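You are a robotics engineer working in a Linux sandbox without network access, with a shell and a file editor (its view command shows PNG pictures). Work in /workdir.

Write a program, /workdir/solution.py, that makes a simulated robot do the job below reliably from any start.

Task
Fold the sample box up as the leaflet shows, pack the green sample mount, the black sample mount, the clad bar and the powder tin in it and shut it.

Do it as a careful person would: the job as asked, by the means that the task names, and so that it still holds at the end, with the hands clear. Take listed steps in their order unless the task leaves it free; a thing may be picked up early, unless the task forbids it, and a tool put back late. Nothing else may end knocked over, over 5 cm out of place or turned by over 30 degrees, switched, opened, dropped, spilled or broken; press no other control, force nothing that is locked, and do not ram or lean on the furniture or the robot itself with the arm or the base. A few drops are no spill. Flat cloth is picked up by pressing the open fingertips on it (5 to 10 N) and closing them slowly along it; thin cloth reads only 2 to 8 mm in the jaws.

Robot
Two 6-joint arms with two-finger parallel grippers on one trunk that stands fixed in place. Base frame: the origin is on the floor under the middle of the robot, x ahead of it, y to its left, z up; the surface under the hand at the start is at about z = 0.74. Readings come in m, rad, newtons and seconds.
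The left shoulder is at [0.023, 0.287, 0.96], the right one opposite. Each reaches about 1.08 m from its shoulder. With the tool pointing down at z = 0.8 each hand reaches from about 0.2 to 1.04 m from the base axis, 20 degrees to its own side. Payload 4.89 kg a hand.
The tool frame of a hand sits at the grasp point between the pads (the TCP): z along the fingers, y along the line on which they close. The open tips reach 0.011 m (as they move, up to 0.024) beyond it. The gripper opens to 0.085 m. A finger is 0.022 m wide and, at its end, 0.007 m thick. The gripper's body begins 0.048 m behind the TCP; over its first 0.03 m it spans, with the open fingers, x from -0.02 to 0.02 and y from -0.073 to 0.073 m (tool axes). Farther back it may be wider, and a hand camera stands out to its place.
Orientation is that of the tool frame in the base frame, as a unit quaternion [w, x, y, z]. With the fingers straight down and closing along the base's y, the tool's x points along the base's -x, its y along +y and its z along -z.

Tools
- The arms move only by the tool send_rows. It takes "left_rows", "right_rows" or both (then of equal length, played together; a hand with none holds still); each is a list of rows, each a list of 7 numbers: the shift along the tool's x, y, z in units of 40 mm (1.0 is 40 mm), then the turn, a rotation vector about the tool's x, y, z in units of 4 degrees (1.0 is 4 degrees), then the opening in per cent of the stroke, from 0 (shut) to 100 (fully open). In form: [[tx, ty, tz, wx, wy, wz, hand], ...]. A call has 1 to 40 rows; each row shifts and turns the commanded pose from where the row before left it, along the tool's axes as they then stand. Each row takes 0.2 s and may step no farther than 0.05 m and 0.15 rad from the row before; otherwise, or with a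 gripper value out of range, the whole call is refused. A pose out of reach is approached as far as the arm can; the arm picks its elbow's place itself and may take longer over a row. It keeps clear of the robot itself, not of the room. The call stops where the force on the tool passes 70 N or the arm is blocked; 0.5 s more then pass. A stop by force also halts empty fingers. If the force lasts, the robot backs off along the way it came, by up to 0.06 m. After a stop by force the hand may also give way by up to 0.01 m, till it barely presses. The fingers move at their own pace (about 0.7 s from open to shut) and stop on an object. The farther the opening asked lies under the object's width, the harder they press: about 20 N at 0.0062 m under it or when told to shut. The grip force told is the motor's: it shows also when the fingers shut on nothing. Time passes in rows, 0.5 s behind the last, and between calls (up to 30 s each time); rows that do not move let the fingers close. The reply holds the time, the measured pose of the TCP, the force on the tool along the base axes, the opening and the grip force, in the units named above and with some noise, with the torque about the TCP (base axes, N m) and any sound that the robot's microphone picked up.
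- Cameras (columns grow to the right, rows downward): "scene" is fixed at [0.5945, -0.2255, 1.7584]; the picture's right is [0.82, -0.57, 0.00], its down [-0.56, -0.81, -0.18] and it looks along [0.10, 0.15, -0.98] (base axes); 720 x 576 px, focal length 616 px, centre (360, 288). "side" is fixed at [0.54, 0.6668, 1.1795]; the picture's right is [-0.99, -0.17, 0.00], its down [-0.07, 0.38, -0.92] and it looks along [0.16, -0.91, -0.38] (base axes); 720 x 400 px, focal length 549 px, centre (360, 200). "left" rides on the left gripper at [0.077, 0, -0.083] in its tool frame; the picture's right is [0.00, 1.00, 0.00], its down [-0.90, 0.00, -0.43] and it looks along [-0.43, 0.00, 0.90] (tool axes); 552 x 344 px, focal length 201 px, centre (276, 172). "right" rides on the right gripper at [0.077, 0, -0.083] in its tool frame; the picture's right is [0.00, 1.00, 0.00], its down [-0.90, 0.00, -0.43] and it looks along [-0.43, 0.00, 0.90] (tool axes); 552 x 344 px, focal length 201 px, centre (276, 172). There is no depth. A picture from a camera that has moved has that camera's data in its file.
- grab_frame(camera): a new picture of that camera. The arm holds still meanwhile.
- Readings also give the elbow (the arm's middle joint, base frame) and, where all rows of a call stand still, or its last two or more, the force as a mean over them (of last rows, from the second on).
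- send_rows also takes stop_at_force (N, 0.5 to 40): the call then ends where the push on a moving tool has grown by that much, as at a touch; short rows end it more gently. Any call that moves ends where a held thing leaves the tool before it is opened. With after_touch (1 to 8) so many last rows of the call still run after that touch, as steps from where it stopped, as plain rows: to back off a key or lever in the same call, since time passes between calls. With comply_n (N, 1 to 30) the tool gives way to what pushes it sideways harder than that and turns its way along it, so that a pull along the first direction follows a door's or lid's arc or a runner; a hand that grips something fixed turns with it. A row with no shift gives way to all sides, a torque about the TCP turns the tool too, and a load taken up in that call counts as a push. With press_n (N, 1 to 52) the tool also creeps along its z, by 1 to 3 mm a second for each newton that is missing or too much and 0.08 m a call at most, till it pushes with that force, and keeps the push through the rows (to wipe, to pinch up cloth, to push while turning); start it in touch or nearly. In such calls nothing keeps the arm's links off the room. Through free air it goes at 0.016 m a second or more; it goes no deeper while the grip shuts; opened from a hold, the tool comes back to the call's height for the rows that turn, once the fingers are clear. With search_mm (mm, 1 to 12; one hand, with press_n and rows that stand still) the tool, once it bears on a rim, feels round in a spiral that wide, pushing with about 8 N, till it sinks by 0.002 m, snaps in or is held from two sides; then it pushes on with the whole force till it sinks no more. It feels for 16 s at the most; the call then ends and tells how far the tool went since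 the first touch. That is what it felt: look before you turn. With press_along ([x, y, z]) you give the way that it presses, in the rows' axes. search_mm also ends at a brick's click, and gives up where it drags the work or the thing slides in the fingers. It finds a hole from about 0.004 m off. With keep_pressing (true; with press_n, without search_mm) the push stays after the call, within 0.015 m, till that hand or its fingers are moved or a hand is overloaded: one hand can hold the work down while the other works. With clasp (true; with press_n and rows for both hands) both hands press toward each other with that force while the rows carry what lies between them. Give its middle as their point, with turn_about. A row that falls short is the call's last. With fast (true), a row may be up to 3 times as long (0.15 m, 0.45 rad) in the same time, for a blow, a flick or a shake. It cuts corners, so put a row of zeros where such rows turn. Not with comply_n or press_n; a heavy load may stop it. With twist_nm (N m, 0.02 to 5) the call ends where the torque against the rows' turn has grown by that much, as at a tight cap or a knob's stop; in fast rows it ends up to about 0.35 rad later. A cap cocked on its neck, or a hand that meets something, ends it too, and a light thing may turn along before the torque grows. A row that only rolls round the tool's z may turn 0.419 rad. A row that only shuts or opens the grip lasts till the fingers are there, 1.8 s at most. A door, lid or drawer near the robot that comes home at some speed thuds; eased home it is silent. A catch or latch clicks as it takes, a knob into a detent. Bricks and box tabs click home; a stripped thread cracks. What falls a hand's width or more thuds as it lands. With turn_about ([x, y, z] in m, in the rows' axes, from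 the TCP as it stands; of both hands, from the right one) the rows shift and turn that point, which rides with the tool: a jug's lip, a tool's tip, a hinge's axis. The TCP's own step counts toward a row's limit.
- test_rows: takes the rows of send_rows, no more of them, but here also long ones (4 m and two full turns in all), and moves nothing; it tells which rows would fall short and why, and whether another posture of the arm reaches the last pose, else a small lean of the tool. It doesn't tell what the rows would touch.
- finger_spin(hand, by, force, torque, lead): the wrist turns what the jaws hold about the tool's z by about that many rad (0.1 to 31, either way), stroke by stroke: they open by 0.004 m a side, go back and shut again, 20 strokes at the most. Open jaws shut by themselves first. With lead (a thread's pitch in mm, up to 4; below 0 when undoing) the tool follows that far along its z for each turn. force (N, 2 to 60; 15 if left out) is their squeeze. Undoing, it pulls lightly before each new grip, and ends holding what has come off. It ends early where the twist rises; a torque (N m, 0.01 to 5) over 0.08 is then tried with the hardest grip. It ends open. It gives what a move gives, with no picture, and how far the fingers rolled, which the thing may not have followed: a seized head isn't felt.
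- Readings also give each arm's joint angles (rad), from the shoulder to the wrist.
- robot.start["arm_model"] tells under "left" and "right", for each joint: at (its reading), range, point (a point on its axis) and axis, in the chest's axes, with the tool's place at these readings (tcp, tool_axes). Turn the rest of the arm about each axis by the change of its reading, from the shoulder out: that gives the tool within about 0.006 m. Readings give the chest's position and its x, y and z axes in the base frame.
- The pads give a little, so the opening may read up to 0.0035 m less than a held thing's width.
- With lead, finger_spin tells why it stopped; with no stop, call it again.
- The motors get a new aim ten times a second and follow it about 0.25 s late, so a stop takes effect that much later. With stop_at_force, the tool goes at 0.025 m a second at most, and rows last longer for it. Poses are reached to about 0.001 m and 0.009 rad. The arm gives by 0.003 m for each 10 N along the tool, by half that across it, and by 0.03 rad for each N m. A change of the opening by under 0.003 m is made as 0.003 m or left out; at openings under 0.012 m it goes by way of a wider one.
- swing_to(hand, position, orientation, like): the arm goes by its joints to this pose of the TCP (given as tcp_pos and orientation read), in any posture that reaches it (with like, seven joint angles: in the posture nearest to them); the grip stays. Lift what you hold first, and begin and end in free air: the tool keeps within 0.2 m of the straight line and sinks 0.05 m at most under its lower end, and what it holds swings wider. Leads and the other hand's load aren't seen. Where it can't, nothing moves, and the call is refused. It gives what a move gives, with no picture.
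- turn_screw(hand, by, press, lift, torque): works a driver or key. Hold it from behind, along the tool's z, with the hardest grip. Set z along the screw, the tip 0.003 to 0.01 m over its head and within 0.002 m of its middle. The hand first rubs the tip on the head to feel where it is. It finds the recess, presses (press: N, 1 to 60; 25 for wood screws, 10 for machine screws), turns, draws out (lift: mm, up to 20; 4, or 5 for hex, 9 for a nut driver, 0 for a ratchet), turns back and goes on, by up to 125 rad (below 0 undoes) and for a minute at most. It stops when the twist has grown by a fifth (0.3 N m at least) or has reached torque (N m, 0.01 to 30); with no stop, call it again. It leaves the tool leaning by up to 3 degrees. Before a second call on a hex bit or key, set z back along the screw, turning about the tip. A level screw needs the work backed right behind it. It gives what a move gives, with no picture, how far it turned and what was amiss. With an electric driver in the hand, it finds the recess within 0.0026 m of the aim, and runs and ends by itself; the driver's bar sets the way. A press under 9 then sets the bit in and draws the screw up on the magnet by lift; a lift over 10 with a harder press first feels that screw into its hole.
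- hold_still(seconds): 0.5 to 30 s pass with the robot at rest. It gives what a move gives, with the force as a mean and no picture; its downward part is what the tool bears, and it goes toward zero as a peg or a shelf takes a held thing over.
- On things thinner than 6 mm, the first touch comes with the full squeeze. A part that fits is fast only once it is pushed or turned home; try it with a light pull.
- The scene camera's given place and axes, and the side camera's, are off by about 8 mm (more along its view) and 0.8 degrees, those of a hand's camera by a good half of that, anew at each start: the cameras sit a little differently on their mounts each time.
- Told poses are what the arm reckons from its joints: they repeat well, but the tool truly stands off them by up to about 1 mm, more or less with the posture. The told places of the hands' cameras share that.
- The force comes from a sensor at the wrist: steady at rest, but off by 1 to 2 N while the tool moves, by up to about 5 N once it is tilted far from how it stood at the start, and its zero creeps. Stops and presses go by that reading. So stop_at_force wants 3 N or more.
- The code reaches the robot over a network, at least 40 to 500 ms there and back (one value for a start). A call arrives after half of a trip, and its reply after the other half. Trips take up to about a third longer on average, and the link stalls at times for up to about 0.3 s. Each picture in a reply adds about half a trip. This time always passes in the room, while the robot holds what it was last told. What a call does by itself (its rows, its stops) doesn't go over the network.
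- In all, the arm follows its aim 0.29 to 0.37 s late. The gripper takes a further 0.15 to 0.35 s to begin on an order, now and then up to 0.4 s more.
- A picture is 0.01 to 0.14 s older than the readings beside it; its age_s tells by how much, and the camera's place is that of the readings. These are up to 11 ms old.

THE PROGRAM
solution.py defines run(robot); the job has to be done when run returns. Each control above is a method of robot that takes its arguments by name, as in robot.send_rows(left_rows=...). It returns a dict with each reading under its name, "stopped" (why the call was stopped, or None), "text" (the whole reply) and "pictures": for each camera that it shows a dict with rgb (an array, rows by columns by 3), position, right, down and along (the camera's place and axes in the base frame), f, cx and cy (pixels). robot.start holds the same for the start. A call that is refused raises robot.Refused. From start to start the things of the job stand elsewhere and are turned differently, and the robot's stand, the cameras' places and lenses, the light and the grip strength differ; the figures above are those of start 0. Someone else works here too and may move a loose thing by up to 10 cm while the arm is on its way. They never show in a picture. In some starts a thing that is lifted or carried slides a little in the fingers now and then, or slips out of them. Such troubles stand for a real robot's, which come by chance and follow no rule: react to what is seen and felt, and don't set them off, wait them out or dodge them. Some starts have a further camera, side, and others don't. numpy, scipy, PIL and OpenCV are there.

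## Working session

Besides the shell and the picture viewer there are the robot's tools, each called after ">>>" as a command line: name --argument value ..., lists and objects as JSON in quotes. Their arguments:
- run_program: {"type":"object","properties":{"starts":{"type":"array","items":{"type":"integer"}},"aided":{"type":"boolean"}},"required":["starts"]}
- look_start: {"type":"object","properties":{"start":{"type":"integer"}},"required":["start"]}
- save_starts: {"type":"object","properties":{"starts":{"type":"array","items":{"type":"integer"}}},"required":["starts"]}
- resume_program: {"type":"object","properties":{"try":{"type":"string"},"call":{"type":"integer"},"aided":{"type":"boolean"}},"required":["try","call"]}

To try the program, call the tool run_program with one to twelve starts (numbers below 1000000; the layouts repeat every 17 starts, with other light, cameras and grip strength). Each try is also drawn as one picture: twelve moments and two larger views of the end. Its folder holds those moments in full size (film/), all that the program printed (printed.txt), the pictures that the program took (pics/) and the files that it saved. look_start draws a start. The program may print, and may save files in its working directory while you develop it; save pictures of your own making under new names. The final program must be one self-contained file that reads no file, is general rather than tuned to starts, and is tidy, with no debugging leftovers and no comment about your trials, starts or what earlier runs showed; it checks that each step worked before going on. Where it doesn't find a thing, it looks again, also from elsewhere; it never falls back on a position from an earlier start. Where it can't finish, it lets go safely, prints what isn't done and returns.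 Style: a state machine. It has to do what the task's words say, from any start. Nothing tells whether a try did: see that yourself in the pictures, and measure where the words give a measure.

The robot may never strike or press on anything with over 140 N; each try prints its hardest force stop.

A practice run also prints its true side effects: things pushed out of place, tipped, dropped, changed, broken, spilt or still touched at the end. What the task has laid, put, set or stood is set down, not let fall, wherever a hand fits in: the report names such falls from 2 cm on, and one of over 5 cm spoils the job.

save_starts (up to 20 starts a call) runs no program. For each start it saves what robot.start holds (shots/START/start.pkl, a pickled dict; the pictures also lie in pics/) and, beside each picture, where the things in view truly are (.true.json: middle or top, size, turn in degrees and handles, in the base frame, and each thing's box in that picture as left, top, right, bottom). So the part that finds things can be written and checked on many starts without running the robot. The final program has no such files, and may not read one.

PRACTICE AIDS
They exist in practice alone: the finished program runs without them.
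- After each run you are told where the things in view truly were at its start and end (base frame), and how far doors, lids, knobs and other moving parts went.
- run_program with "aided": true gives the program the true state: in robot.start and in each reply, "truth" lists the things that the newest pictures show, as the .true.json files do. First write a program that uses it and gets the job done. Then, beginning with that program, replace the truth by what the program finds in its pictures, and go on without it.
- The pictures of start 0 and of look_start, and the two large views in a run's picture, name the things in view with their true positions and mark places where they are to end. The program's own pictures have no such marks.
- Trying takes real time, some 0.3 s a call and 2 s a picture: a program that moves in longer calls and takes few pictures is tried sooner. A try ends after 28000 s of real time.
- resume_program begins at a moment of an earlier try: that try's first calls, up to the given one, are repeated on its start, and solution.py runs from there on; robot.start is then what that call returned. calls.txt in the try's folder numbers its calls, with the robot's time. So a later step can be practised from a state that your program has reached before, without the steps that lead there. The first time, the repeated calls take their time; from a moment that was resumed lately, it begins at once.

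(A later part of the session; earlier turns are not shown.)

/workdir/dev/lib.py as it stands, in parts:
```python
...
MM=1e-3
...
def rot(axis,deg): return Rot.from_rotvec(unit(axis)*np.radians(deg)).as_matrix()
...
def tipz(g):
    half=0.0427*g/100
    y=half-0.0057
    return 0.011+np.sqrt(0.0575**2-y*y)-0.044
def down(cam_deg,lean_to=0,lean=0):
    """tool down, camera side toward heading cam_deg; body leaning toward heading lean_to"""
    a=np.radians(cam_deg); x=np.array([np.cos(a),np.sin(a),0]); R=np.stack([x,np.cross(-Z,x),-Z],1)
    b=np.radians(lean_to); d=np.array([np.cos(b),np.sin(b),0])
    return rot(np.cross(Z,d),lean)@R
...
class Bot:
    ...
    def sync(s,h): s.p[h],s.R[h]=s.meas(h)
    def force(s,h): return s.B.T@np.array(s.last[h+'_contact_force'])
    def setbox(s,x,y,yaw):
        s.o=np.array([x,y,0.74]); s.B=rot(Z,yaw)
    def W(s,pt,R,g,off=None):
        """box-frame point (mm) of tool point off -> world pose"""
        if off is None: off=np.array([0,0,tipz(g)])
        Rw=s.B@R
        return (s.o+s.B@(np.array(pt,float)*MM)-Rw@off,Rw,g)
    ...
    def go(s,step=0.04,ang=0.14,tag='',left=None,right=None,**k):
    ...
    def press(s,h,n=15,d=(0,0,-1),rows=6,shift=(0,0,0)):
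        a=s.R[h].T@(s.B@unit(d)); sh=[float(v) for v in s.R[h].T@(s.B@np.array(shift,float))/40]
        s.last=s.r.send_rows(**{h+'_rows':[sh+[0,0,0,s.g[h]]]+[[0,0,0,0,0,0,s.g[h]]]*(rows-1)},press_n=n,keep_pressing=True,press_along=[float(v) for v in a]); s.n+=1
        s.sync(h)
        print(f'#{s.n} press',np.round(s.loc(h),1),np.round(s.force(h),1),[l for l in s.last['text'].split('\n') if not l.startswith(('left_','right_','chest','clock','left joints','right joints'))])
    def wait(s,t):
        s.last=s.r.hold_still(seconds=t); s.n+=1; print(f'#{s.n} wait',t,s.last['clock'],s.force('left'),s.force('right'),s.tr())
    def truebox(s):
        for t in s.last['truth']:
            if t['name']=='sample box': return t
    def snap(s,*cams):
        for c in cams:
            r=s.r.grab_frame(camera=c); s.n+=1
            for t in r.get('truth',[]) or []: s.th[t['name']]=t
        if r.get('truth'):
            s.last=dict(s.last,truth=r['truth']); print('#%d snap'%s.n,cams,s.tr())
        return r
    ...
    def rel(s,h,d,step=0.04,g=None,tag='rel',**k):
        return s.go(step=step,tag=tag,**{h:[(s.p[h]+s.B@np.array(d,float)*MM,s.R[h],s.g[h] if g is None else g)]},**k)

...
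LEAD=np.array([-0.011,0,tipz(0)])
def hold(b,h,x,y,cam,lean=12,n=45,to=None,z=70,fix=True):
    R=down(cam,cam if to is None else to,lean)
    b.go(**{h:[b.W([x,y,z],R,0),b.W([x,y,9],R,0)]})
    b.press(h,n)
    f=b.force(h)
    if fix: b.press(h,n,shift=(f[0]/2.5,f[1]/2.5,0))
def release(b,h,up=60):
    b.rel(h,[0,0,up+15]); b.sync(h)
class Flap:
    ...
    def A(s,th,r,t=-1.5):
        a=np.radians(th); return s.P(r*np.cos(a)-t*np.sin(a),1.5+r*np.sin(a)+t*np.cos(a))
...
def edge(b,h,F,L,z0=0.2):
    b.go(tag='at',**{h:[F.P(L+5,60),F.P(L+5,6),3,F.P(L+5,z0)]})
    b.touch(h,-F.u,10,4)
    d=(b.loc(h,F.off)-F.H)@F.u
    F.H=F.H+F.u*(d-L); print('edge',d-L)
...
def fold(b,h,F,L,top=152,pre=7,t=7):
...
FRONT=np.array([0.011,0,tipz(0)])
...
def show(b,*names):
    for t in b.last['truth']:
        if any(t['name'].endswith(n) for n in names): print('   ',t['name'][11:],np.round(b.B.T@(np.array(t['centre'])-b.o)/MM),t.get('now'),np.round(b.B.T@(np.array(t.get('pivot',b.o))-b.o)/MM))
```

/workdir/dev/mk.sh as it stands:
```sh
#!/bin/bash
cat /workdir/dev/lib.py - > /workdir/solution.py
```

```bash
cd /workdir; sed -n '/^def run/,$p' runs/023_start8/solution.py; cut -c1-200 runs/023_start8/printed.txt
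```

```text
def run(robot):
    b=Bot(robot); b.setbox(0.547,-0.1465,14)
    release(b,'left',70)
    b.go(left=[b.W([150,40,80],down(90,135,15),0)],right=[b.W([60,-110,90],down(-90),0),b.W([195,-135,80],down(-90),0)])
    hold(b,'left',150,40,90,15,n=50,to=135)
    b.snap('scene','right')
    fold(b,'right',Flap(b,(195,-87),(0,-1)),31,156)
    F=Flap(b,(256,-40),(1,0),R=down(-90),off=np.array([0,-0.007,tipz(0)]))
    F.off=np.array([0,0.007*np.sign((F.R.T@-X)[1]),tipz(0)])
    b.go(right=[F.P(36,70)])
    b.snap('scene','right')
    fold(b,'right',F,30.5,158)
    release(b,'left',70)
    b.go(left=[b.W([195,135,80],down(90),0)],right=[b.W([150,-35,80],down(-90),0)])
    b.snap('scene'); t=b.truebox(); b.setbox(t['centre'][0],t['centre'][1],t['yaw']+90)
    hold(b,'right',150,-35,-90,12,n=50)
    fold(b,'left',Flap(b,(195,87),(0,1)),31,156)
    b.snap('scene','left')
#1 rel | l tip [31.4 48.2 63.8] e [ -2.7   2.1 -25.6] 1.1 F [ 0.3 -0.2 -1. ] o 0.0/21 T [0. 0. 1.] -76 0 fw:89 iw:99 lbe:93 ls:90 rbe:92 rs:90 wt:80
#2  | l tip [149.7  40.2  80.7] e [-0.3  0.3  0.7] 0.2 F [ 0.3 -0.4 -1. ] o 0.0/21 | r tip [ 194.7 -136.    80.5] e [-0.2 -1.   0.5] 0.3 F [-0.7 -0.2  0.6] o 0.0/21 T 
#3  | l tip [150.6  40.2   9.7] e [0.5 0.3 0.7] 0.2 F [ 0.7 -0.7 -0.5] o 0.0/22 T iw:99
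#4 press [150.7  40.1   4.1] [-9.2  9.8 48.3] []
#5 press [150.6  40.1   4.2] [ 1.5 -1.3 50.4] []
#7 snap ('scene', 'right') T [0. 0. 2.] -76 0 llw:1
#8 at | l F [ 2 -1 50] | r tip [ 194.  -134.8    0.9] e [-0.9 -0.8  0.7] 0.3 F [-0.3 -1.1  0.9] o 0.0/21 T 
#9 touch | l F [ 2 -1 50] | r tip [ 194.5 -127.6    0.8] e [-0.5 -3.5  0.6] 0.3 F [ 0.1 -3.2  0.7] o 0.0/21 stopped in row 4 (right hand): the force on the tool changed T 
edge -1.3543431934068195
#10 pre | l F [ 1  0 50] | r tip [ 194.5 -127.4    0.8] e [-0.5 -6.4  0.6] 0.9 F [ -2.4 -18.6   1.1] o 0.0/16 T 
#11 p1 | l F [ 2  0 50] | r tip [ 195.3 -121.7   17.6] e [ 0.2 -5.5  1.7] 0.8 F [ -1.1 -15.    4.1] o 0.0/16 T rlw:33
#12 out | l F [ 2  0 50] | r tip [ 195.4 -130.5    0.6] e [0.3 0.1 0.3] 0.3 F [-0.4 -0.5  1.2] o 0.0/21 T rlw:12
#13 p2 | l F [ 2  0 50] | r tip [194.7 -98.8  26. ] e [-0.4 -0.8  0.5] 0.2 F [-1.6 -5.3  2.7] o 0.0/17 T rbe:91 rlw:87
#14 over | l F [ 2  0 50] | r tip [195.5 -63.9  15.3] e [0.4 0.7 1.8] 0.3 F [-0.4 -2.1  5. ] o 0.0/17 T rlw:155
#15 wait 3.5 367.6 [ 1.8433 -0.0473 50.6   ] [-0.0473 -1.8433  4.7   ] T rlw:156
#16 rel | l F [ 2  0 50] | r tip [195.6 -63.7  15. ] e [0.5 0.9 0.9] 0.3 F [ 0.  -1.6  4.6] o 0.0/16 T 
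#17 wait 3.5 373.2 [ 1.6979 -0.2172 50.4   ] [ 0.001  -1.6492  4.5   ] T 
#18 rest | l F [ 2  0 50] | r tip [ 195.1 -113.7   58.6] e [-0.   0.9 -0.4] 0.3 F [-0.4 -0.6  0.4] o 0.0/21 T rlw:77
#19  | l F [ 1  1 51] | r tip [299.1 -38.9  70.2] e [0.1 1.1 0.2] 0.0 F [-0.1 -0.9  1.4] o 0.0/21 T 
#21 snap ('scene', 'right') T 
#22 at | l F [ 1  1 50] | r tip [298.7 -39.5   0.6] e [0.2 0.5 0.4] 0.1 F [ 0.5 -0.5  1.5] o 0.0/21 T 
#23 touch | l F [ 1  1 51] | r tip [289.4 -39.1   2.8] e [0.7 1.  2.6] 0.3 F [ 1.2 -1.1  3.4] o 0.0/21 T iw:99
edge -4.1153617748701095
#24 pre | l F [ 1  1 51] | r tip [283.7 -39.    2.8] e [1.1 1.  2.6] 0.4 F [ 1.5 -0.5  3.5] o 0.0/16 T 
#25 p1 | l F [ 0  1 51] | r tip [277.9 -39.   15.6] e [ 0.1  0.9 -0. ] 0.3 F [-0.6 -0.   0.5] o 0.0/21 T 
#26 out | l F [ 1  1 51] | r tip [293.  -38.8   2.3] e [0.5 1.2 2. ] 0.3 F [1.  0.2 4.6] o 0.0/21 T 
#27 p2 | l F [ 1  1 51] | r tip [259.8 -39.6  25. ] e [-0.5  0.4 -0. ] 0.3 F [-0.5 -0.3  0.6] o 0.0/22 T 
#28 over | l F [ 0  2 51] | r tip [226.8 -38.7  12.9] e [-0.6  1.3  0.6] 0.3 F [ 0.3 -0.8  0.9] o 0.0/21 T 
#29 wait 3.5 402.1 [ 0.5086  1.213  50.9   ] [ 0.025  -1.1399  0.7   ] T 
#30 rel | l F [ 1  1 51] | r tip [226.7 -38.9  14.4] e [-0.8  1.   0.2] 0.3 F [-0.3 -0.4  0.6] o 0.0/21 T 
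#31 wait 3.5 407.5 [ 0.8238  1.2375 50.8   ] [-0.2666 -0.2427  0.3   ] T 
#32 rest | l F [ 1  2 51] | r tip [275.7 -39.   58.4] e [-1.2  1.  -0.1] 0.2 F [ 0.3 -0.5  1.1] o 0.0/21 T 
#33 rel | l tip [149.2  43.   60.3] e [ -0.8   2.7 -28.7] 1.9 F [ 0.6 -0.2 -1.1] o 0.0/21 T [-2.  2.  2.] -75 0
#34  | l tip [195.1 134.5  80.7] e [ 0.1 -0.5  0.7] 0.2 F [ 0.2  0.  -0.3] o 0.0/21 | r tip [149.5 -33.7  79.3] e [-0.5  1.2 -0.7] 0.2 F [ 0.2 -0.3  1. ] o 0.0/21 T 
#35 snap ('scene',) T 
#36  | r tip [149.6 -34.1   9. ] e [-0.4  0.9  0. ] 0.2 F [-0.5  0.2  0.5] o 0.0/21 T [0. 0. 2.] -75 0
#37 press [149.5 -34.    4.1] [-14.3   1.6  50.5] []
#38 press [149.5 -34.    4.1] [-1.1  0.9 50.8] []
#39 at | l tip [194.7 133.7   0.7] e [-0.2 -0.2  0.5] 0.2 F [ 0.4 -0.1  0.1] o 0.0/21 | r F [-1  1 51] T 
#40 touch | l tip [194.5 127.5   0.4] e [-0.4  3.6  0.2] 0.2 F [ 0.7  0.  -0.2] o 0.0/21 | r F [-1  1 51] stopped in row 4 (left hand): the force on the tool changed  T 
edge -1.4742146062186947
#41 pre | l tip [195.7 127.1   0.7] e [0.8 6.  0.5] 1.4 F [-1.9 17.8  2.8] o 0.0/16 | r F [-1  0 50] T 
#42 p1 | l tip [196.5 122.2  16.3] e [1.6 5.8 0.4] 1.5 F [-0.3 18.2  2.4] o 0.0/16 | r F [ 0 -2 50] T [ 1. -0.  2.] -76 0 llw:30
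#43 out | l tip [195.2 130.6   0.6] e [ 0.2 -0.1  0.3] 0.4 F [ 0.3 -0.1  0.3] o 0.0/20 | r F [-1 -1 51] T llw:10
#44 p2 | l tip [195.5  98.7  26.2] e [0.5 0.6 0.7] 0.6 F [0.1 4.6 1.6] o 0.0/15 | r F [ 0 -2 50] T llw:86
#45 over | l tip [195.7  63.5  14.6] e [ 0.7 -1.2  1.1] 0.3 F [1.2 0.4 3.7] o 0.0/16 | r F [ 0 -2 51] T llw:157
#46 wait 3.5 445.6 [1.411  0.2431 3.4   ] [-0.5366 -1.6162 50.6   ] T 
#47 rel | l tip [195.6  63.6  15.3] e [ 0.7 -1.1  0.6] 0.4 F [-0.1  0.   2.8] o 0.0/17 | r F [ 0 -1 50] T llw:156
#48 wait 3.5 451.0 [-0.0448  0.2191  2.8   ] [-0.5366 -1.6162 50.5   ] T 
#49 rest | l tip [195.2 113.3  59.6] e [ 0.1 -1.4  0.6] 0.3 F [ 0.2 -0.3 -0.5] o 0.0/21 | r F [ 0 -1 50] T llw:93
#51 snap ('scene', 'left') T 
```

```bash
cd /workdir; cat >> dev/lib.py <<'E'
def fold2(b,h,F,L,top,pre=7,t=7):
    edge(b,h,F,L)
    r=L-pre
    b.go(tag='p1',**{h:[3,F.P(r,0.2)]+[F.A(th,r,-1.3) for th in (8,16,24,32,40)]})
    b.go(tag='p2',**{h:[10,F.P(L+4,0.6*L),F.P(L+4,5),4,F.P(L+3,0.3),3,F.P(r+2,0.3)]+[F.A(th,r,-1.3) for th in (10,20,30,45,60,75,90)]+[F.A(th,r) for th in np.linspace(90,top,4)[1:]]})
    b.wait(t)
    b.go(tag='rest',**{h:[8,F.A(95,r),F.P(L,r),20,F.P(L,L+28)]})
def ang(b,n):
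    return [t['now'] for t in b.last['truth'] if t['name'].endswith(n)]
E
dev/mk.sh <<'E'
def run(robot):
    b=Bot(robot); b.setbox(0.547,-0.1465,14)
    release(b,'left',70)
    b.go(left=[b.W([150,40,80],down(90,135,15),0)],right=[b.W([60,-110,90],down(-90),0),b.W([195,-135,80],down(-90),0)])
    hold(b,'left',150,40,90,15,n=50,to=135)
    F=Flap(b,(195,-87),(0,-1))
    fold2(b,'right',F,31,115)
    F.R=down(-90,-90,35)
    b.go(right=[F.P(36,60),F.P(36,20)])
    for th in (45,65,70,75,80,85,90,95,100,105,100,95,90,85,80,75,70,65,60,45):
        b.go(tag=str(th),right=[5]+[F.A(th,24)]*6); print('    ',ang(b,'right lid wing'))
    b.go(right=[F.P(36,20),F.P(36,70)])
    F=Flap(b,(256,-40),(1,0),R=down(180),off=FRONT)
    b.go(right=[F.P(36,70)])
    fold(b,'right',F,30.5,172)
    release(b,'left',70)
    b.go(left=[b.W([195,135,80],down(90),0)],right=[b.W([150,-35,80],down(-90),0)])
    b.snap('scene'); t=b.truebox(); b.setbox(t['centre'][0],t['centre'][1],t['yaw']+90)
    hold(b,'right',150,-35,-90,12,n=50)
    fold2(b,'left',Flap(b,(195,87),(0,1)),31,115)
    release(b,'right',70)
    b.go(left=[b.W([-30,35,90],down(135,150,20),0)])
    b.snap('scene'); t=b.truebox(); b.setbox(t['centre'][0],t['centre'][1],t['yaw']+90); print(t)
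    hold(b,'left',-30,35,135,20,n=30,to=150)
    G=np.array([0,0,tipz(0)-0.010])
    def P(th,g,up=0,r=180-76.5,y=-88):
        a=np.radians(th); n=20.5+up
        return b.W([76.5+r*np.cos(a)-n*np.sin(a),y,1.5+r*np.sin(a)+n*np.cos(a)],down(180,0,30-th*80/94),g,G)
    b.go(right=[P(0,45,70,y=-94),P(0,45,30,y=-94),10,P(0,45,y=-94),P(0,0)]+[P(0,0)]*4)
    b.go(right=[8]+[P(th,0,r=104) for th in (10,20,40,60,75,88,93)])
    b.wait(7)
    b.go(right=[8]+[P(t,0) for t in (85,75,65,50)])
    b.go(right=[P(50,45,y=-94)]*4+[P(50,45,60,y=-94)])
    b.snap('scene','side')
E
```

```text
(no output)
```

>>> resume_program --try "022_start8" --call 152 --aided true

```text
start 8: the program ran to its end; ended at 528 s after 70 calls; force stops 0; side effects: lab box is still touched; lab box roll is still touched; picture: runs/030_start8/film.png
truly, at the start (base frame, m): sample box middle [0.57, -0.135, 0.741], turned -77.0 degrees; green sample mount middle [0.594, 0.137, 0.75], turned -100.0 degrees; sample box inside top [0.572, -0.135, 0.743], turned -77.0 degrees; black sample mount middle [0.541, 0.054, 0.75], turned -107.0 degrees; clad bar middle [0.534, -0.432, 0.749], turned -110.0 degrees; powder tin middle [0.74, -0.37, 0.752], turned -47.0 degrees; outer cone middle [0.63, 0.315, 0.876], turned -90.0 degrees; sample box right front ear middle [0.501, -0.265, 0.741], turned to 0.0 degrees (shut 90.0, open 0.0); union nut middle [0.63, 0.315, 0.839], turned -90.0 degrees; sample box inner wall middle [0.432, -0.167, 0.741], turned to 0.0 degrees (shut 90.0, open 0.0); sample box right side middle [0.596, -0.243, 0.741], turned to 0.0 degrees (shut 90.0, open 0.0); sample box wall top middle [0.454, -0.162, 0.741], turned to 0.0 degrees (shut 90.0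, open 0.0); sample box front wall middle [0.476, -0.157, 0.741], turned to -0.0 degrees (shut 90.0, open 0.0); sample box left side middle [0.545, -0.027, 0.741], turned to 0.0 degrees (shut 90.0, open 0.0); sample box left back ear middle [0.638, -0.005, 0.741], turned to 0.0 degrees (shut 90.0, open 0.0); scrap tray middle [0.71, 0.16, 0.752], turned -90.0 degrees
truly, at the end (base frame, m): sample box middle [0.543, -0.143, 0.741], turned -78.0 degrees; green sample mount middle [0.594, 0.137, 0.75], turned -100.0 degrees; sample box inside top [0.544, -0.143, 0.743], turned -78.0 degrees; black sample mount middle [0.541, 0.054, 0.75], turned -107.0 degrees; clad bar middle [0.534, -0.432, 0.749], turned -110.0 degrees; powder tin middle [0.74, -0.37, 0.752], turned -47.0 degrees; sample box inner wall middle [0.475, -0.158, 0.762], turned to 94.3 degrees (shut 90.0, open 0.0); sample box wall top middle [0.471, -0.159, 0.781], turned to 84.6 degrees (shut 90.0, open 0.0); sample box front wall middle [0.468, -0.16, 0.761], turned to 89.2 degrees (shut 90.0, open 0.0); sample box left side middle [0.523, -0.053, 0.761], turned to 89.5 degrees (shut 90.0, open 0.0); sample box right lid wing middle [0.706, -0.203, 0.831], turned to 64.5 degrees (shut 90.0, open 0.0); sample box left back ear middle [0.598, -0.06, 0.761], turned to 92.6 degrees (shut 90.0, open 0.0); sample box right back ear middle [0.629, -0.195, 0.761], turned to 91.4 degrees (shut 90.0, open 0.0); sample box back wall middle [0.631, -0.124, 0.755], turned to 45.2 degrees (shut 90.0, open 0.0); sample box right side middle [0.562, -0.233, 0.761], turned to 89.5 degrees (shut 90.0, open 0.0); sample box lid middle [0.693, -0.11, 0.82], turned to 0.4 degrees (shut 90.0, open 0.0)
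truly, parts that move: sample box right front ear turns from 90 (shut) to 0 (open) degrees: 0 at the start, 0 to 0 on the way, 0 at the end; sample box inner wall turns from 90 (shut) to 0 (open) degrees: 0 at the start, 0 to 98.8 on the way, 94.3 at the end; sample box right side turns from 90 (shut) to 0 (open) degrees: 0 at the start, 0 to 89.7 on the way, 89.5 at the end; sample box wall top turns from 90 (shut) to 0 (open) degrees: 0 at the start, 0 to 84.6 on the way, 84.6 at the end; sample box front wall turns from 90 (shut) to 0 (open) degrees: -0 at the start, -0 to 89.5 on the way, 89.2 at the end; sample box left side turns from 90 (shut) to 0 (open) degrees: 0 at the start, 0 to 89.6 on the way, 89.5 at the end; sample box left back ear turns from 90 (shut) to 0 (open) degrees: 0 at the start, 0 to 92.8 on the way, 92.6 at the end; sample box back wall turns from 90 (shut) to 0 (open) degrees: 0.7 at the start, -0.4 to 90.7 on the way, 45.2 at the end
 0.3 F [-0.4 -0.3  1.3] o 0.0/21 T lf:103
#46 rel | l tip [149.1  42.3  60.8] e [ -0.9   2.4 -28.3] 1.4 F [ 0.6 -0.2 -1.1] o 0.0/21 T [-2.  4.  2.] -77 0 wt:80
#47  | l tip [194.5 134.6  79.8] e [-0.5 -0.4 -0.2] 0.2 F [-0.1 -0.3 -0.2] o 0.0/21 | r tip [149.5 -34.9  79.4] e [-0.6 -0.1 -0.6] 0.6 F [0.3 0.1 0.7] o 0.0/21 T 
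#48 snap ('scene',) T 
#49  | r tip [149.7 -34.6   9.2] e [-0.4  0.4  0.2] 0.2 F [ 0.3 -0.3  1.1] o 0.0/21 T [0. 0. 2.] -77 0
#50 press [149.9 -34.7   3.8] [-15.4   1.6  50.3] []
#51 press [149.9 -34.7   3.8] [ 1.9  1.4 50. ] []
#52 at | l tip [194.8 133.4   0.6] e [-0.3 -0.5  0.4] 0.2 F [-0.  -0.2  0.3] o 0.0/21 | r F [ 1  1 50] T 
#53 touch | l tip [194.2 129.3   0.1] e [-0.8  5.3 -0.1] 0.2 F [0.6 0.1 0.5] o 0.0/21 | r F [ 2  2 50] stopped in row 4 (left hand): the force on the tool changed  T 
edge 0.26013518726067275
#54 p1 | l tip [196.  124.   15.7] e [ 1.1  6.1 -0.2] 1.3 F [-1.  18.2  2.3] o 0.0/16 | r F [ 2 -2 49] T llw:30
#55 p2 | l tip [195.3  90.1  24.5] e [0.4 0.5 0.6] 0.5 F [0.6 5.  3.4] o 0.0/16 | r F [ 1 -1 50] T llw:110
#56 wait 7 487.6 [0.7274 4.0399 2.9   ] [ 1.2666 -1.6266 49.9   ] T 
#57 rest | l tip [195.5 129.4  58.3] e [ 0.6  0.1 -0.7] 0.3 F [ 0.4  0.2 -0.5] o 0.0/22 | r F [ 1 -1 50] T llw:64
#58 rel | r tip [145.4 -34.   64.7] e [ -3.7   0.7 -24.1] 1.7 F [0.3 0.1 0.9] o 0.0/21 T [-1.  0.  2.] -77 0
#59  | l tip [-28.9  33.5  89.8] e [ 1.2 -1.5 -0.2] 0.3 F [ 0.9 -0.2 -1.1] o 0.0/21 T fw:89 iw:99 wt:80
#60 snap ('scene',) T llw:64
{'name': 'sample box', 'centre': [0.543, -0.143, 0.742], 'size': [0.183, 0.153, 0.003], 'yaw': -77.0, 'tilt': 0, 'foot_top_z': [0.74, 0.743]}
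#61  | l tip [-29.9  34.5   9.4] e [ 0.3 -0.6  0.4] 0.4 F [ 0.7 -0.2 -0.6] o 0.0/21 T [0. 0. 2.] -77 0 rs:90
#62 press [-29.7  33.7   6.2] [-1.4  7.4 29.2] []
#63 press [-29.6  33.7   6.2] [ 0.7 -1.7 30. ] []
#64  | l F [ 1 -1 30] | r tip [175.2 -88.2  14.7] e [ 0.  -0.3  1.5] 0.4 F [-0.7  0.3  3.6] o 2.7/21 T [0. 0. 1.] -77 0 iw:94 rlw:90 wt:84
#65  | l F [ 0 -1 30] | r tip [ 59.4 -88.3  99.9] e [ 1.1 -0.3  1.9] 0.8 F [ 5.1 -2.4  2.3] o 2.7/21 T [-0. -1.  1.] -78 0 bw:91 rlw:89
#66 wait 7 521.2 [-0.5772 -0.2773 30.3   ] [ 3.8299 -2.5263  2.8   ] T [-1. -1.  1.] -78 0 wt:85
#67  | l F [ 0  0 30] | r tip [128.  -88.1  84.7] e [-1.3 -0.1  0.6] 0.5 F [-3.2 -2.9  1.5] o 2.7/21 T [0. 0. 1.] -78 0 bw:44 l:9 rlw:90
#68  | l F [ 0 -1 30] | r tip [ 83.4 -94.3 124.4] e [ 0.1 -0.4  0.3] 0.2 F [-0.6 -0.9  0.6] o 38.0/0 T bw:45 rlw:64
#70 snap ('scene', 'side') T
```

```bash
cd /workdir; cut -c1-170 runs/030_start8/printed.txt | sed -n '6,68p' | sed 's/| l F \[[^]]*\]//; s/ o 0.0.*T / T /' | paste -sd'\n' | awk '/^    /{printf " %s\n",$0;next}{printf "\n%s",$0}' | grep -v '^$'
```

```text
#6 at  | r tip [ 193.8 -135.1    0.5] e [-1.1 -1.   0.3] 0.3 F [-0.2  0.7  1.2] T [0. 0. 2.] -76 0 llw:1
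#7 touch  | r tip [ 194.7 -127.6    0.8] e [-0.2 -3.5  0.6] 0.5 F [-1.5 -2.5  0.4] o 0.0/16 stopped in row 4 (right hand): the force on the tool changed T
edge -1.3573645338760656
#8 p1  | r tip [ 195.2 -122.1   17.6] e [-0.  -5.7  1.7] 1.2 F [ -1.2 -16.7   3.7] T rlw:33
#9 p2  | r tip [194.7 -89.   25.2] e [-0.4 -1.   1.3] 0.5 F [-2.3 -4.9  3.8] T rlw:110
#10 wait 7 366.1 [-1.0197  1.6971 49.4   ] [-2.0103 -4.3427  3.3   ] T rbe:91 rlw:111
#11 rest  | r tip [ 194.  -127.2   58.8] e [-1.1  0.6 -0.2] 0.4 F [ 0.1 -0.2  0.4] T rlw:64
#12   | r tip [ 194.9 -130.1   13.2] e [-0.3  0.5 -0.5] 0.5 F [-0.5  0.1  1.8] T 
#13 45  | r tip [ 194.7 -112.2   10.6] e [-0.4  0.5 -0.5] 0.5 F [-0.2 -0.9  1.2] T       [64.5]
#14 65  | r tip [ 194.9 -105.4   16.2] e [-0.3  0.7 -0.1] 0.5 F [ 0.5 -1.4  0.6] T rlw:65      [65.2]
#15 70  | r tip [ 194.9 -104.1   17.1] e [-0.2  0.2 -0.1] 0.5 F [ 0.  -1.   1.1] T rlw:69      [68.9]
#16 75  | r tip [ 194.8 -102.    18. ] e [-0.3  0.4  0.1] 0.5 F [ 0.2 -2.1  1.7] T rlw:74      [74.3]
#17 80  | r tip [ 194.7 -100.1   18.3] e [-0.5  0.1 -0.3] 0.5 F [-0.3 -2.3  2. ] T rlw:79      [79.0]
#18 85  | r tip [194.7 -98.1  18.6] e [-0.5  0.2 -0.4] 0.5 F [-1.2 -2.5  0.7] T rlw:84      [83.6]
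#19 90  | r tip [194.7 -96.5  19. ] e [-0.5 -0.4 -0.2] 0.6 F [ 0.5 -3.5  1.9] T rlw:88      [87.5]
#20 95  | r tip [194.6 -94.7  19.4] e [-0.6 -0.6  0.1] 0.5 F [-0.3 -3.5  1.3] T rlw:92      [91.7]
#21 100  | r tip [194.4 -92.8  19.1] e [-0.7 -0.8 -0. ] 0.5 F [ 0.4 -4.1  0.6] T rlw:96      [96.3]
#22 105  | r tip [194.6 -90.8  19. ] e [-0.5 -0.9  0.2] 0.5 F [ 0.3 -4.4  0.8] T rlw:101      [100.7]
#23 100  | r tip [195.  -91.9  19.2] e [-0.2  0.1  0.1] 0.5 F [-1.8 -2.6  1.5] T rlw:98      [98.2]
#24 95  | r tip [195.  -94.2  19.3] e [-0.2 -0.2  0. ] 0.5 F [ 0.7 -2.7  0.8] T rlw:93      [92.9]
#25 90  | r tip [194.7 -96.2  19.1] e [-0.5 -0.1 -0.1] 0.6 F [-0.3 -2.   0.7] T rlw:88      [88.1]
#26 85  | r tip [194.7 -98.2  19.1] e [-0.5  0.1  0.1] 0.6 F [-0.  -1.4  1.2] T rlw:84      [83.5]
#27 80  | r tip [ 194.6 -100.1   18.9] e [-0.6  0.2  0.3] 0.6 F [-0.  -0.1  0.9] T rlw:79      [79.2]
#28 75  | r tip [ 194.3 -102.    17.8] e [-0.9  0.3 -0.2] 0.5 F [ 0.8 -0.9  1.3] T rlw:74      [74.5]
#29 70  | r tip [ 194.3 -103.5   17.5] e [-0.8  0.7  0.2] 0.5 F [ 0.7 -0.8  0.7] T rlw:70      [70.2]
#30 65  | r tip [ 194.5 -105.8   16.3] e [-0.7  0.3 -0. ] 0.5 F [-0.2  0.7  1.6] T rlw:65      [64.6]
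#31 60  | r tip [ 194.6 -107.8   15.2] e [-0.6  0.1 -0.1] 0.5 F [-0.5 -0.2  1.1] T rlw:64      [64.5]
#32 45  | r tip [ 194.7 -111.8   11.2] e [-0.5  0.9  0.1] 0.5 F [-0.2 -0.   1.4] T       [64.5]
#33   | r tip [ 194.1 -130.5   63.9] e [-1.1  0.1  0.2] 0.6 F [0.3 0.2 0.7] T 
#34   | r tip [301.8 -40.   71. ] e [-1.3  0.   1. ] 0.4 F [-0.7 -0.7  1. ] T 
#35 at  | r tip [302.1 -40.2   0.7] e [-0.5 -0.1  0.5] 0.4 F [-0.2  0.1  1.5] T 
#36 touch  | r tip [300.5 -38.9   0.8] e [7.9 1.1 0.6] 0.4 F [-0.5 -0.6  0.5] T lf:1
edge 3.0496531366495674
#37 pre  | r tip [298.3 -42.    2. ] e [ 4.3 -2.   1.8] 1.1 F [15.4 -2.   1. ] T [-1.  3.  2.] -77 0 lf:3
#38 p1  | r tip [293.5 -41.9  17.3] e [ 4.3 -2.   1.7] 0.9 F [10.7 -2.5  1.9] T lf:31
#39 out  | r tip [303.4 -40.2   0.4] e [-0.2 -0.3  0.1] 0.3 F [-0.3 -0.2  1.6] T lf:10
#40 p2  | r tip [271.8 -40.2  26.2] e [ 0.4 -0.3  1.2] 0.4 F [4.6 0.6 2.5] T iw:99 lf:84
#41 over  | r tip [239.1 -40.1   7.8] e [ 0.5 -0.2  2.6] 0.4 F [1.2 0.6 4. ] T lf:170
#42 wait 3.5 443.9 [-2.6437  0.1438 49.4   ] [0.7999 0.7281 3.6   ] T 
#43 rel  | r tip [239.1 -40.2   7.4] e [ 0.5 -0.3  2.5] 0.4 F [1.1 0.7 3.7] T 
#44 wait 3.5 449.4 [-2.4497  0.0955 49.5   ] [ 1.8919 -0.2656  4.6   ] T lf:172
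#45 rest  | r tip [245.  -40.7  58.1] e [-0.5 -0.8 -0.4] 0.3 F [-0.4 -0.3  1.3] T lf:103
#46 rel | l tip [149.1  42.3  60.8] e [ -0.9   2.4 -28.3] 1.4 F [ 0.6 -0.2 -1.1] T [-2.  4.  2.] -77 0 wt:80
```

```bash
cd /workdir; cat >> dev/lib.py <<'E'
def vgrip(b,bw,l,s,tilt,yA,al=30,w=44,ov=0):
    a=np.radians(bw); t=np.radians(bw+l)
    R=rot(Y,tilt)@down(180,-90,al); g=w/85.3*100
    n=np.array([np.sin(t),0,-np.cos(t)])
    A=np.array([76.5+39*np.cos(a)+s*np.cos(t),yA,1.5+39*np.sin(a)+s*np.sin(t)])+1.5*n+R[:,2]*ov
    fx=0.011*np.clip((90-(bw+l-90)-tilt)/5,-1,1)
    return b.W(A,R,g,np.array([fx,np.sign(R[1,1])*w/2000,tipz(g)]))
def wingpush(b,l,y,s=100,h=22):
    t=np.radians(90+l)
    p=np.array([76.5+s*np.cos(t)-h*np.sin(t),y,40.5+s*np.sin(t)+h*np.cos(t)])
    return b.W(p,rot(Y,(90-l)*0.7)@down(90,90,25),0,LEAD)
E
dev/mk.sh <<'E'
def run(robot):
    b=Bot(robot); b.setbox(0.543,-0.1435,12.3)
    release(b,'left',90)
    b.snap('scene'); print(b.truebox())
    R=down(180,180,20); BACK=np.array([-0.011,0,tipz(0)])
    b.go(left=[b.W([-71,45,100],R,0,BACK),b.W([-71,45,52],R,0,BACK)],right=[b.W([70,-89,210],down(180),50),b.W([250,-80,210],down(180,-90,30),50),vgrip(b,38,0,141,10,-67,ov=22)])
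    b.press('left',12)
    for bw,l,d,tilt,ov in [(50,0,141,12,22),(65,0,141,15,22),(80,0,130,25,0),(90,5,110,35,0),(90,20,100,45,0),(90,40,100,48,0)]:
        b.go(tag=str((bw,l,d)),right=[8,vgrip(b,bw,l,d,tilt,-67,ov=ov)])
    b.rel('left',[-10,10,25]); b.sync('left')
    p=wingpush(b,40,115)
    b.go(left=[b.W([-80,135,110],down(120,120,20),0),p])
    b.snap('scene','side'); show(b,'lid','flap','wing')
    b.go(left=[4,wingpush(b,40,105),wingpush(b,40,85)],right=[4,vgrip(b,90,40,100,48,-67),vgrip(b,90,40,100,48,-57),vgrip(b,90,40,100,48,-47)])
    b.snap('scene','side'); show(b,'lid','flap','wing')
    for l in (48,56,65):
        b.go(step=0.005,left=[wingpush(b,l,85)],right=[vgrip(b,90,l,100,90-l,-47)]); show(b,'lid','wing')
    b.go(step=0.005,left=[wingpush(b,65,110)],right=[vgrip(b,90,65,100,25,-47,al=0,w=44)]); show(b,'lid','wing')
    b.go(left=[b.W([-20,130,150],down(90,90,20),0)],right=[vgrip(b,90,65,100,25,-47,al=0,w=0)])
    for l in (72,77,82,87,90,92):
        b.go(tag=str(l),right=[4,vgrip(b,90,l,100,max(0,90-l),-47,al=0,w=0)]); show(b,'flap')
        if b.force('right')[2]>15: break
    b.snap('scene','side')
    b.wait(7)
    b.rel('right',[0,0,10],step=0.004)
    b.rel('right',[0,0,130],step=0.02)
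    b.snap('scene','side')
    b.wait(20)
    b.snap('scene','side')
E
```

```text
(no output)
```

>>> resume_program --try "030_start8" --call 222 --aided true

```text
start 8: the program ran to its end; ended at 611 s after 38 calls; force stops 0; side effects: lab box on the floor; lab box left dust is still touched; picture: runs/031_start8/film.png
truly, at the start (base frame, m): sample box middle [0.57, -0.135, 0.741], turned -77.0 degrees; green sample mount middle [0.594, 0.137, 0.75], turned -100.0 degrees; sample box inside top [0.572, -0.135, 0.743], turned -77.0 degrees; black sample mount middle [0.541, 0.054, 0.75], turned -107.0 degrees; clad bar middle [0.534, -0.432, 0.749], turned -110.0 degrees; powder tin middle [0.74, -0.37, 0.752], turned -47.0 degrees; outer cone middle [0.63, 0.315, 0.876], turned -90.0 degrees; sample box right front ear middle [0.501, -0.265, 0.741], turned to 0.0 degrees (shut 90.0, open 0.0); union nut middle [0.63, 0.315, 0.839], turned -90.0 degrees; sample box inner wall middle [0.432, -0.167, 0.741], turned to 0.0 degrees (shut 90.0, open 0.0); sample box right side middle [0.596, -0.243, 0.741], turned to 0.0 degrees (shut 90.0, open 0.0); sample box wall top middle [0.454, -0.162, 0.741], turned to 0.0 degrees (shut 90.0, open 0.0); sample box front wall middle [0.476, -0.157, 0.741], turned to -0.0 degrees (shut 90.0, open 0.0); sample box left side middle [0.545, -0.027, 0.741], turned to 0.0 degrees (shut 90.0, open 0.0); sample box left back ear middle [0.638, -0.005, 0.741], turned to 0.0 degrees (shut 90.0, open 0.0); scrap tray middle [0.71, 0.16, 0.752], turned -90.0 degrees
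truly, at the end (base frame, m): sample box middle [0.318, -0.075, 0.087], turned -71.0 degrees; green sample mount middle [0.594, 0.137, 0.75], turned -100.0 degrees; sample box inside top [0.315, -0.076, 0.088], turned -71.0 degrees; black sample mount middle [0.541, 0.054, 0.75], turned -107.0 degrees; clad bar middle [0.534, -0.432, 0.749], turned -110.0 degrees; powder tin middle [0.74, -0.37, 0.752], turned -47.0 degrees; scrap tray middle [0.71, 0.16, 0.752], turned -90.0 degrees; outer cone middle [0.63, 0.315, 0.876], turned -90.0 degrees; union nut middle [0.63, 0.315, 0.839], turned -90.0 degrees
truly, parts that move: sample box right front ear turns from 90 (shut) to 0 (open) degrees: 0 at the start, 0 to 0 on the way, 0 at the end; sample box inner wall turns from 90 (shut) to 0 (open) degrees: 0 at the start, 0 to 98.8 on the way, 94.2 at the end; sample box right side turns from 90 (shut) to 0 (open) degrees: 0 at the start, 0 to 89.7 on the way, 89.5 at the end; sample box wall top turns from 90 (shut) to 0 (open) degrees: 0 at the start, 0 to 84.7 on the way, 84.7 at the end; sample box front wall turns from 90 (shut) to 0 (open) degrees: -0 at the start, -0 to 90.6 on the way, 89.2 at the end; sample box left side turns from 90 (shut) to 0 (open) degrees: 0 at the start, 0 to 89.6 on the way, 89.4 at the end; sample box left back ear turns from 90 (shut) to 0 (open) degrees: 0 at the start, 0 to 92.8 on the way, 92.5 at the end; sample box back wall turns from 90 (shut) to 0 (open) degrees: 0.7 at the start, -0.4 to 88.8 on the way, 44.1 at the end
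5. -7. 98.] 15.6 [-19.   9.  32.]
#20  | l tip [-24.7  95.3  59. ] e [0.2 0.4 0.6] 0.3 F [ 0.7 -0.5 -0.2] o 0.0/21 | r tip [-17.6 -66.   74.2] e [0.5 0.1 0.1] 0.1 F [1.1 0.3 1.8] o 42.8/0 T [-105.   65.    2.] -112 0 bw:51
    right lid wing [-60. -78. 105.] 64.5 [-47. -79.  98.]
    lid [ 1. -8. 98.] 15.6 [-22.   8.  32.]
    left lid wing [ 44.  76. 105.] 64.2 [50. 64. 98.]
#21  | l tip [-24.5 119.7  58.7] e [ 0.4 -0.2  0.3] 0.3 F [ 0.7 -1.  -0.8] o 0.0/21 | r tip [-12.5 -68.4  84. ] e [ 0.9  0.6 -0.1] 0.2 F [0.4 0.  1.2] o 42.8/0 T [-117.   76.    1.] -107 0 bw:53
    right lid wing [-64. -61. 107.] 64.5 [-50. -61. 100.]
    left lid wing [ 28. 102. 107.] 64.2 [ 35.  90. 100.]
    lid [ -7.  14. 100.] 15.8 [-30.  27.  33.]
#22  | l tip [-20.  129.6 150.2] e [ 0.  -0.4  0.1] 0.6 F [ 0.6 -0.5 -1. ] o 0.0/21 | r tip [-13.1 -47.1  83.8] e [ 0.5 -0.1 -0.4] 0.1 F [-0.1 -0.5  1.2] o 0.0/21 T [-123.   80.    2.] -104 0 rs:90
#23 72 | r tip [-18.  -46.8  72.2] e [ 0.2  0.1 -0.7] 0.3 F [0.5 0.3 1.5] o 0.0/21 T [-124.   80.    2.] -104 2 bw:54
    lid flap [-12.  21. 174.] 102.7 [  2.  14. 173.]
#24 77 | r tip [-20.6 -47.1  63.7] e [ 0.1 -0.1 -0.8] 0.4 F [0.3 0.6 1.7] o 0.0/21 T [-125.   80.    2.] -105 3 bw:55
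    lid flap [-18.  23. 177.] 102.6 [ -5.  16. 176.]
#25 82 | r tip [-21.6 -47.3  55.6] e [ 0.7 -0.3 -0.3] 0.4 F [-0.5 -0.3  1.4] o 0.0/21 T [-127.   81.    2.] -105 5
    lid flap [-25.  23. 180.] 102.6 [-11.  16. 179.]
#26 87 | r tip [-22.7 -47.   47.2] e [ 0.6  0.1 -0. ] 0.4 F [-0.  -1.   1.2] o 0.0/21 T [-136.   84.    1.] -106 2 l:17
    lid flap [-30.  25. 175.] 102.6 [-17.  17. 175.]
#27 90 | r tip [-22.6 -46.7  44.1] e [1.1 0.2 2.1] 0.6 F [ 3.  -1.   7.4] o 0.0/21 T [-142.   85.    4.] -105 1 bw:48 l:29
    lid flap [-36.  25. 171.] 102.6 [-23.  18. 171.]
#28 92 | r tip [-26.5 -46.7  41. ] e [1.7 0.3 2.5] 0.8 F [3.1 0.  8.5] o 0.0/21 T [-149.   84.    3.] -105 1 bw:42 l:34
    lid flap [-39.  25. 168.] 102.7 [-26.  18. 168.]
#30 snap ('scene', 'side') T 
#31 wait 7 584.0 [ 0.3056 -0.476  -1.    ] [ 1.5846 -0.2431  6.4   ] T [-153.   84.    3.] -105 1 ls:89
#32 rel | r tip [-27.2 -47.1  48. ] e [ 0.7 -0.1 -0.5] 0.2 F [ 0.  -0.4  0.6] o 0.0/21 T [-176.   92.   -2.] -104 4 bw:44 l:15 lbe:92 llw:63
#33 rel | r tip [-27.1 -47.  178.7] e [0.8 0.  0.2] 0.2 F [ 0.1 -0.1  0.4] o 0.0/21 heard: thud T [-205.  115. -653.] -71 121
#35 snap ('scene', 'side') T 
#36 wait 20 609.7 [ 0.501  -0.5186 -1.2   ] [-0.0551  0.2167  0.3   ] T 
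#38 snap ('scene', 'side') T
```

```bash
cd /workdir; cut -c1-230 runs/031_start8/printed.txt | sed -n '1,26p'
```

```text
#1 rel | l tip [-31.9  35.7  96.1] e [ -1.8   1.1 -14.9] 1.1 F [ 0.4 -0.3 -1.3] o 0.0/21 T [0. 0. 1.] -78 0 fw:89 iw:94 lbe:93 lf:103 ls:90 rbe:91 rlw:64 rs:90 wt:85
#2 snap ('scene',) T 
{'name': 'sample box', 'centre': [0.543, -0.143, 0.741], 'size': [0.183, 0.153, 0.003], 'yaw': -78.0, 'tilt': 0, 'foot_top_z': [0.74, 0.743]}
#3  | l tip [-80.7  45.1  48.4] e [0.5 0.1 0.1] 0.3 F [ 0.6  0.2 -0.3] o 0.0/21 | r tip [225.4 -75.   80. ] e [0.5 0.  0.3] 0.2 F [-0.4  0.3  1.5] o 42.8/0 T 
#4 press [-80.6  44.8  39.7] [-0.8  3.  10.7] []
#5 (50, 0, 141) | l F [-1  4 13] | r tip [198.2 -75.2 106.5] e [ 0.3 -0.1 -0.2] 0.2 F [0.1 0.1 1.7] o 42.8/0 T 
#6 (65, 0, 141) | l F [-1  3 12] | r tip [156.7 -75.1 131.8] e [-0.3 -0.1 -0.2] 0.6 F [ 0.5 -0.2  0.8] o 42.8/0 T [0. 0. 2.] -78 0 l:2
#7 (80, 0, 130) | l F [-2  3 12] | r tip [113.  -86.1 153.4] e [ 0.3 -0.1  0.3] 0.4 F [0.2 0.5 1.3] o 42.8/0 T [0. 0. 2.] -78 1 l:4
#8 (90, 5, 110) | l F [-1  2 12] | r tip [ 71.7 -85.9 135. ] e [0.5 0.1 0.1] 0.3 F [-0. -1.  2.] o 42.8/0 T [0. 0. 2.] -78 0 bw:89 l:6
#9 (90, 20, 100) | l F [-1  2 12] | r tip [ 44.4 -86.2 119.5] e [ 0.6 -0.1  0.1] 0.3 F [0.9 0.9 3. ] o 43.2/1 T [0. 0. 1.] -78 0 l:18 llw:64 rbe:92
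#10 (90, 40, 100) | l F [-3  2 12] | r tip [  9.  -86.3 107.4] e [ 0.8 -0.4  0. ] 0.4 F [2.8 0.9 1.7] o 43.2/1 T [-0. -0.  4.] -78 2 fw:91 l:37
#11 rel | l tip [-90.6  55.6  59. ] e [ 0.1  0.8 -5.7] 0.4 F [ 0.4 -0.5 -0.8] o 0.0/21 | r F [1 0 3] T [-14.   1.   1.] -84 0 fw:89 l:29
#12  | l tip [ -7.5 124.6  98.7] e [-0.2 -0.4 -0.5] 0.3 F [ 0.2 -0.8 -0.4] o 0.0/22 T [-86.  48.   1.] -107 0 bw:52 l:16 lbe:93 rbe:91
#14 snap ('scene', 'side') T 
    right lid wing [-31. -91. 106.] 64.5 [-18. -92.  99.]
    lid [ 25. -15.  99.] 15.7 [ 2. -2. 32.]
    left lid wing [ 62.  71. 106.] 64.2 [68. 60. 99.]
    lid flap [ 35. -21. 167.] 102.7 [ 48. -29. 164.]
#15  | l tip [-7.3 95.5 99. ] e [ 0.   0.5 -0.2] 0.4 F [ 0.4 -0.1 -0.9] o 0.0/22 | r tip [  8.5 -65.8 107.3] e [ 0.4  0.2 -0.1] 0.1 F [0.3 0.8 1.2] o 42.8/0 T [-93.  57.   1.] -107 0
#17 snap ('scene', 'side') T 
    left lid wing [ 54.  81. 106.] 64.2 [61. 69. 99.]
    right lid wing [-37. -82. 106.] 64.5 [-25. -82.  99.]
    lid [18. -6. 99.] 15.7 [-6.  7. 32.]
    lid flap [ 29. -12. 167.] 102.7 [ 42. -20. 165.]
#18  | l tip [-15.   94.7  87.1] e [-0.2 -0.2  0.1] 0.3 F [ 1.  -0.4 -0.3] o 0.0/21 | r tip [ -3.7 -65.6  99.9] e [ 0.4  0.4 -0.4] 0.2 F [0.8 0.5 1.9] o 42.8/0 T [-99.  61.   1.] -110 0
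    left lid wing [ 49.  79. 106.] 64.2 [55. 67. 99.]
```

View /workdir/runs/031_start8/film.png

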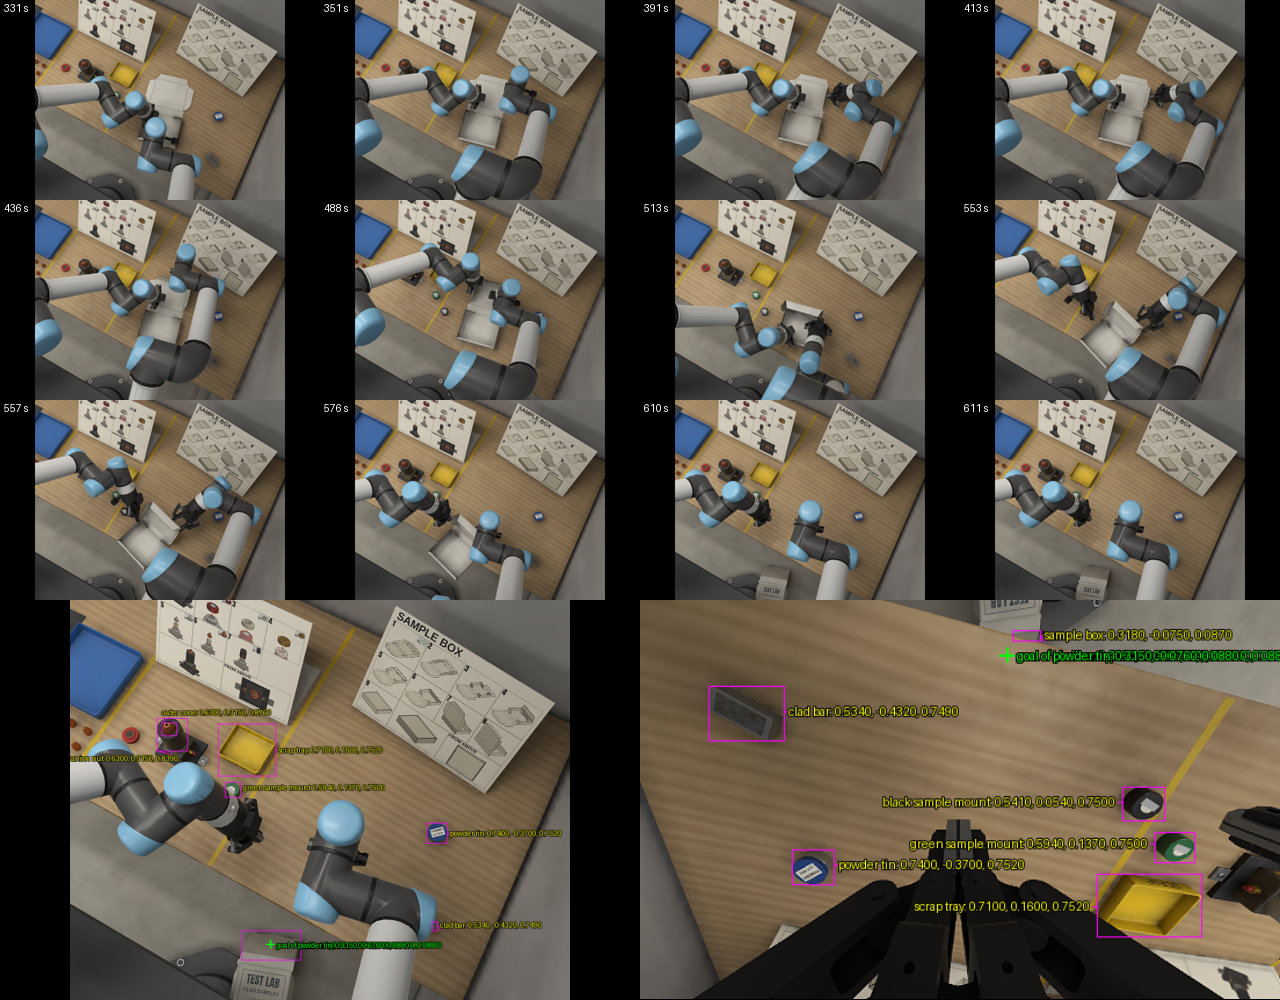

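```bash
cd /workdir; cat >> dev/lib.py <<'E'
def pack(b,h,xy,cam,w,dest,dcam=180):
    g=(w+22)/0.853; gc=(w-8)/0.853
    def P(z,g): 
        return (np.array([xy[0],xy[1],0.74+z*MM+tipz(w/0.853)]),down(cam),g)
    b.go(**{h:[P(120,g),P(40,g),10,P(4,g)]+[P(4,g)]*4}); f0=b.force(h)
    b.go(**{h:[P(4,gc)]*5+[15,P(80,gc)]+[P(80,gc)]*6}); print('weight',b.force(h)-f0)
    off=np.array([0,0,tipz(w/0.853)])
    b.go(**{h:[b.W([*dest,80],down(dcam),gc,off),10,b.W([*dest,7.5],down(dcam),gc,off)]+[b.W([*dest,7.5],down(dcam),(w+9)/0.853,off)]*4+[b.W([*dest,100],down(dcam),(w+9)/0.853,off)]})
E
dev/mk.sh <<'E'
def run(robot):
    b=Bot(robot); b.setbox(0.543,-0.1435,12.3)
    release(b,'left',90)
    b.go(right=[b.W([0,-260,160],down(180),50)])
    pack(b,'left',(0.594,0.137),180,40,(-22,34))
    pack(b,'left',(0.541,0.054),180,40,(35,34))
    b.go(left=[b.W([0,260,160],down(180),50)])
    pack(b,'right',(0.534,-0.432),-110,28,(35,-34),-90)
    pack(b,'right',(0.74,-0.37),180,47,(-22,-34))
    b.go(right=[b.W([0,-260,160],down(180),50)])
    b.snap('scene','side')
E
```

```text
(no output)
```

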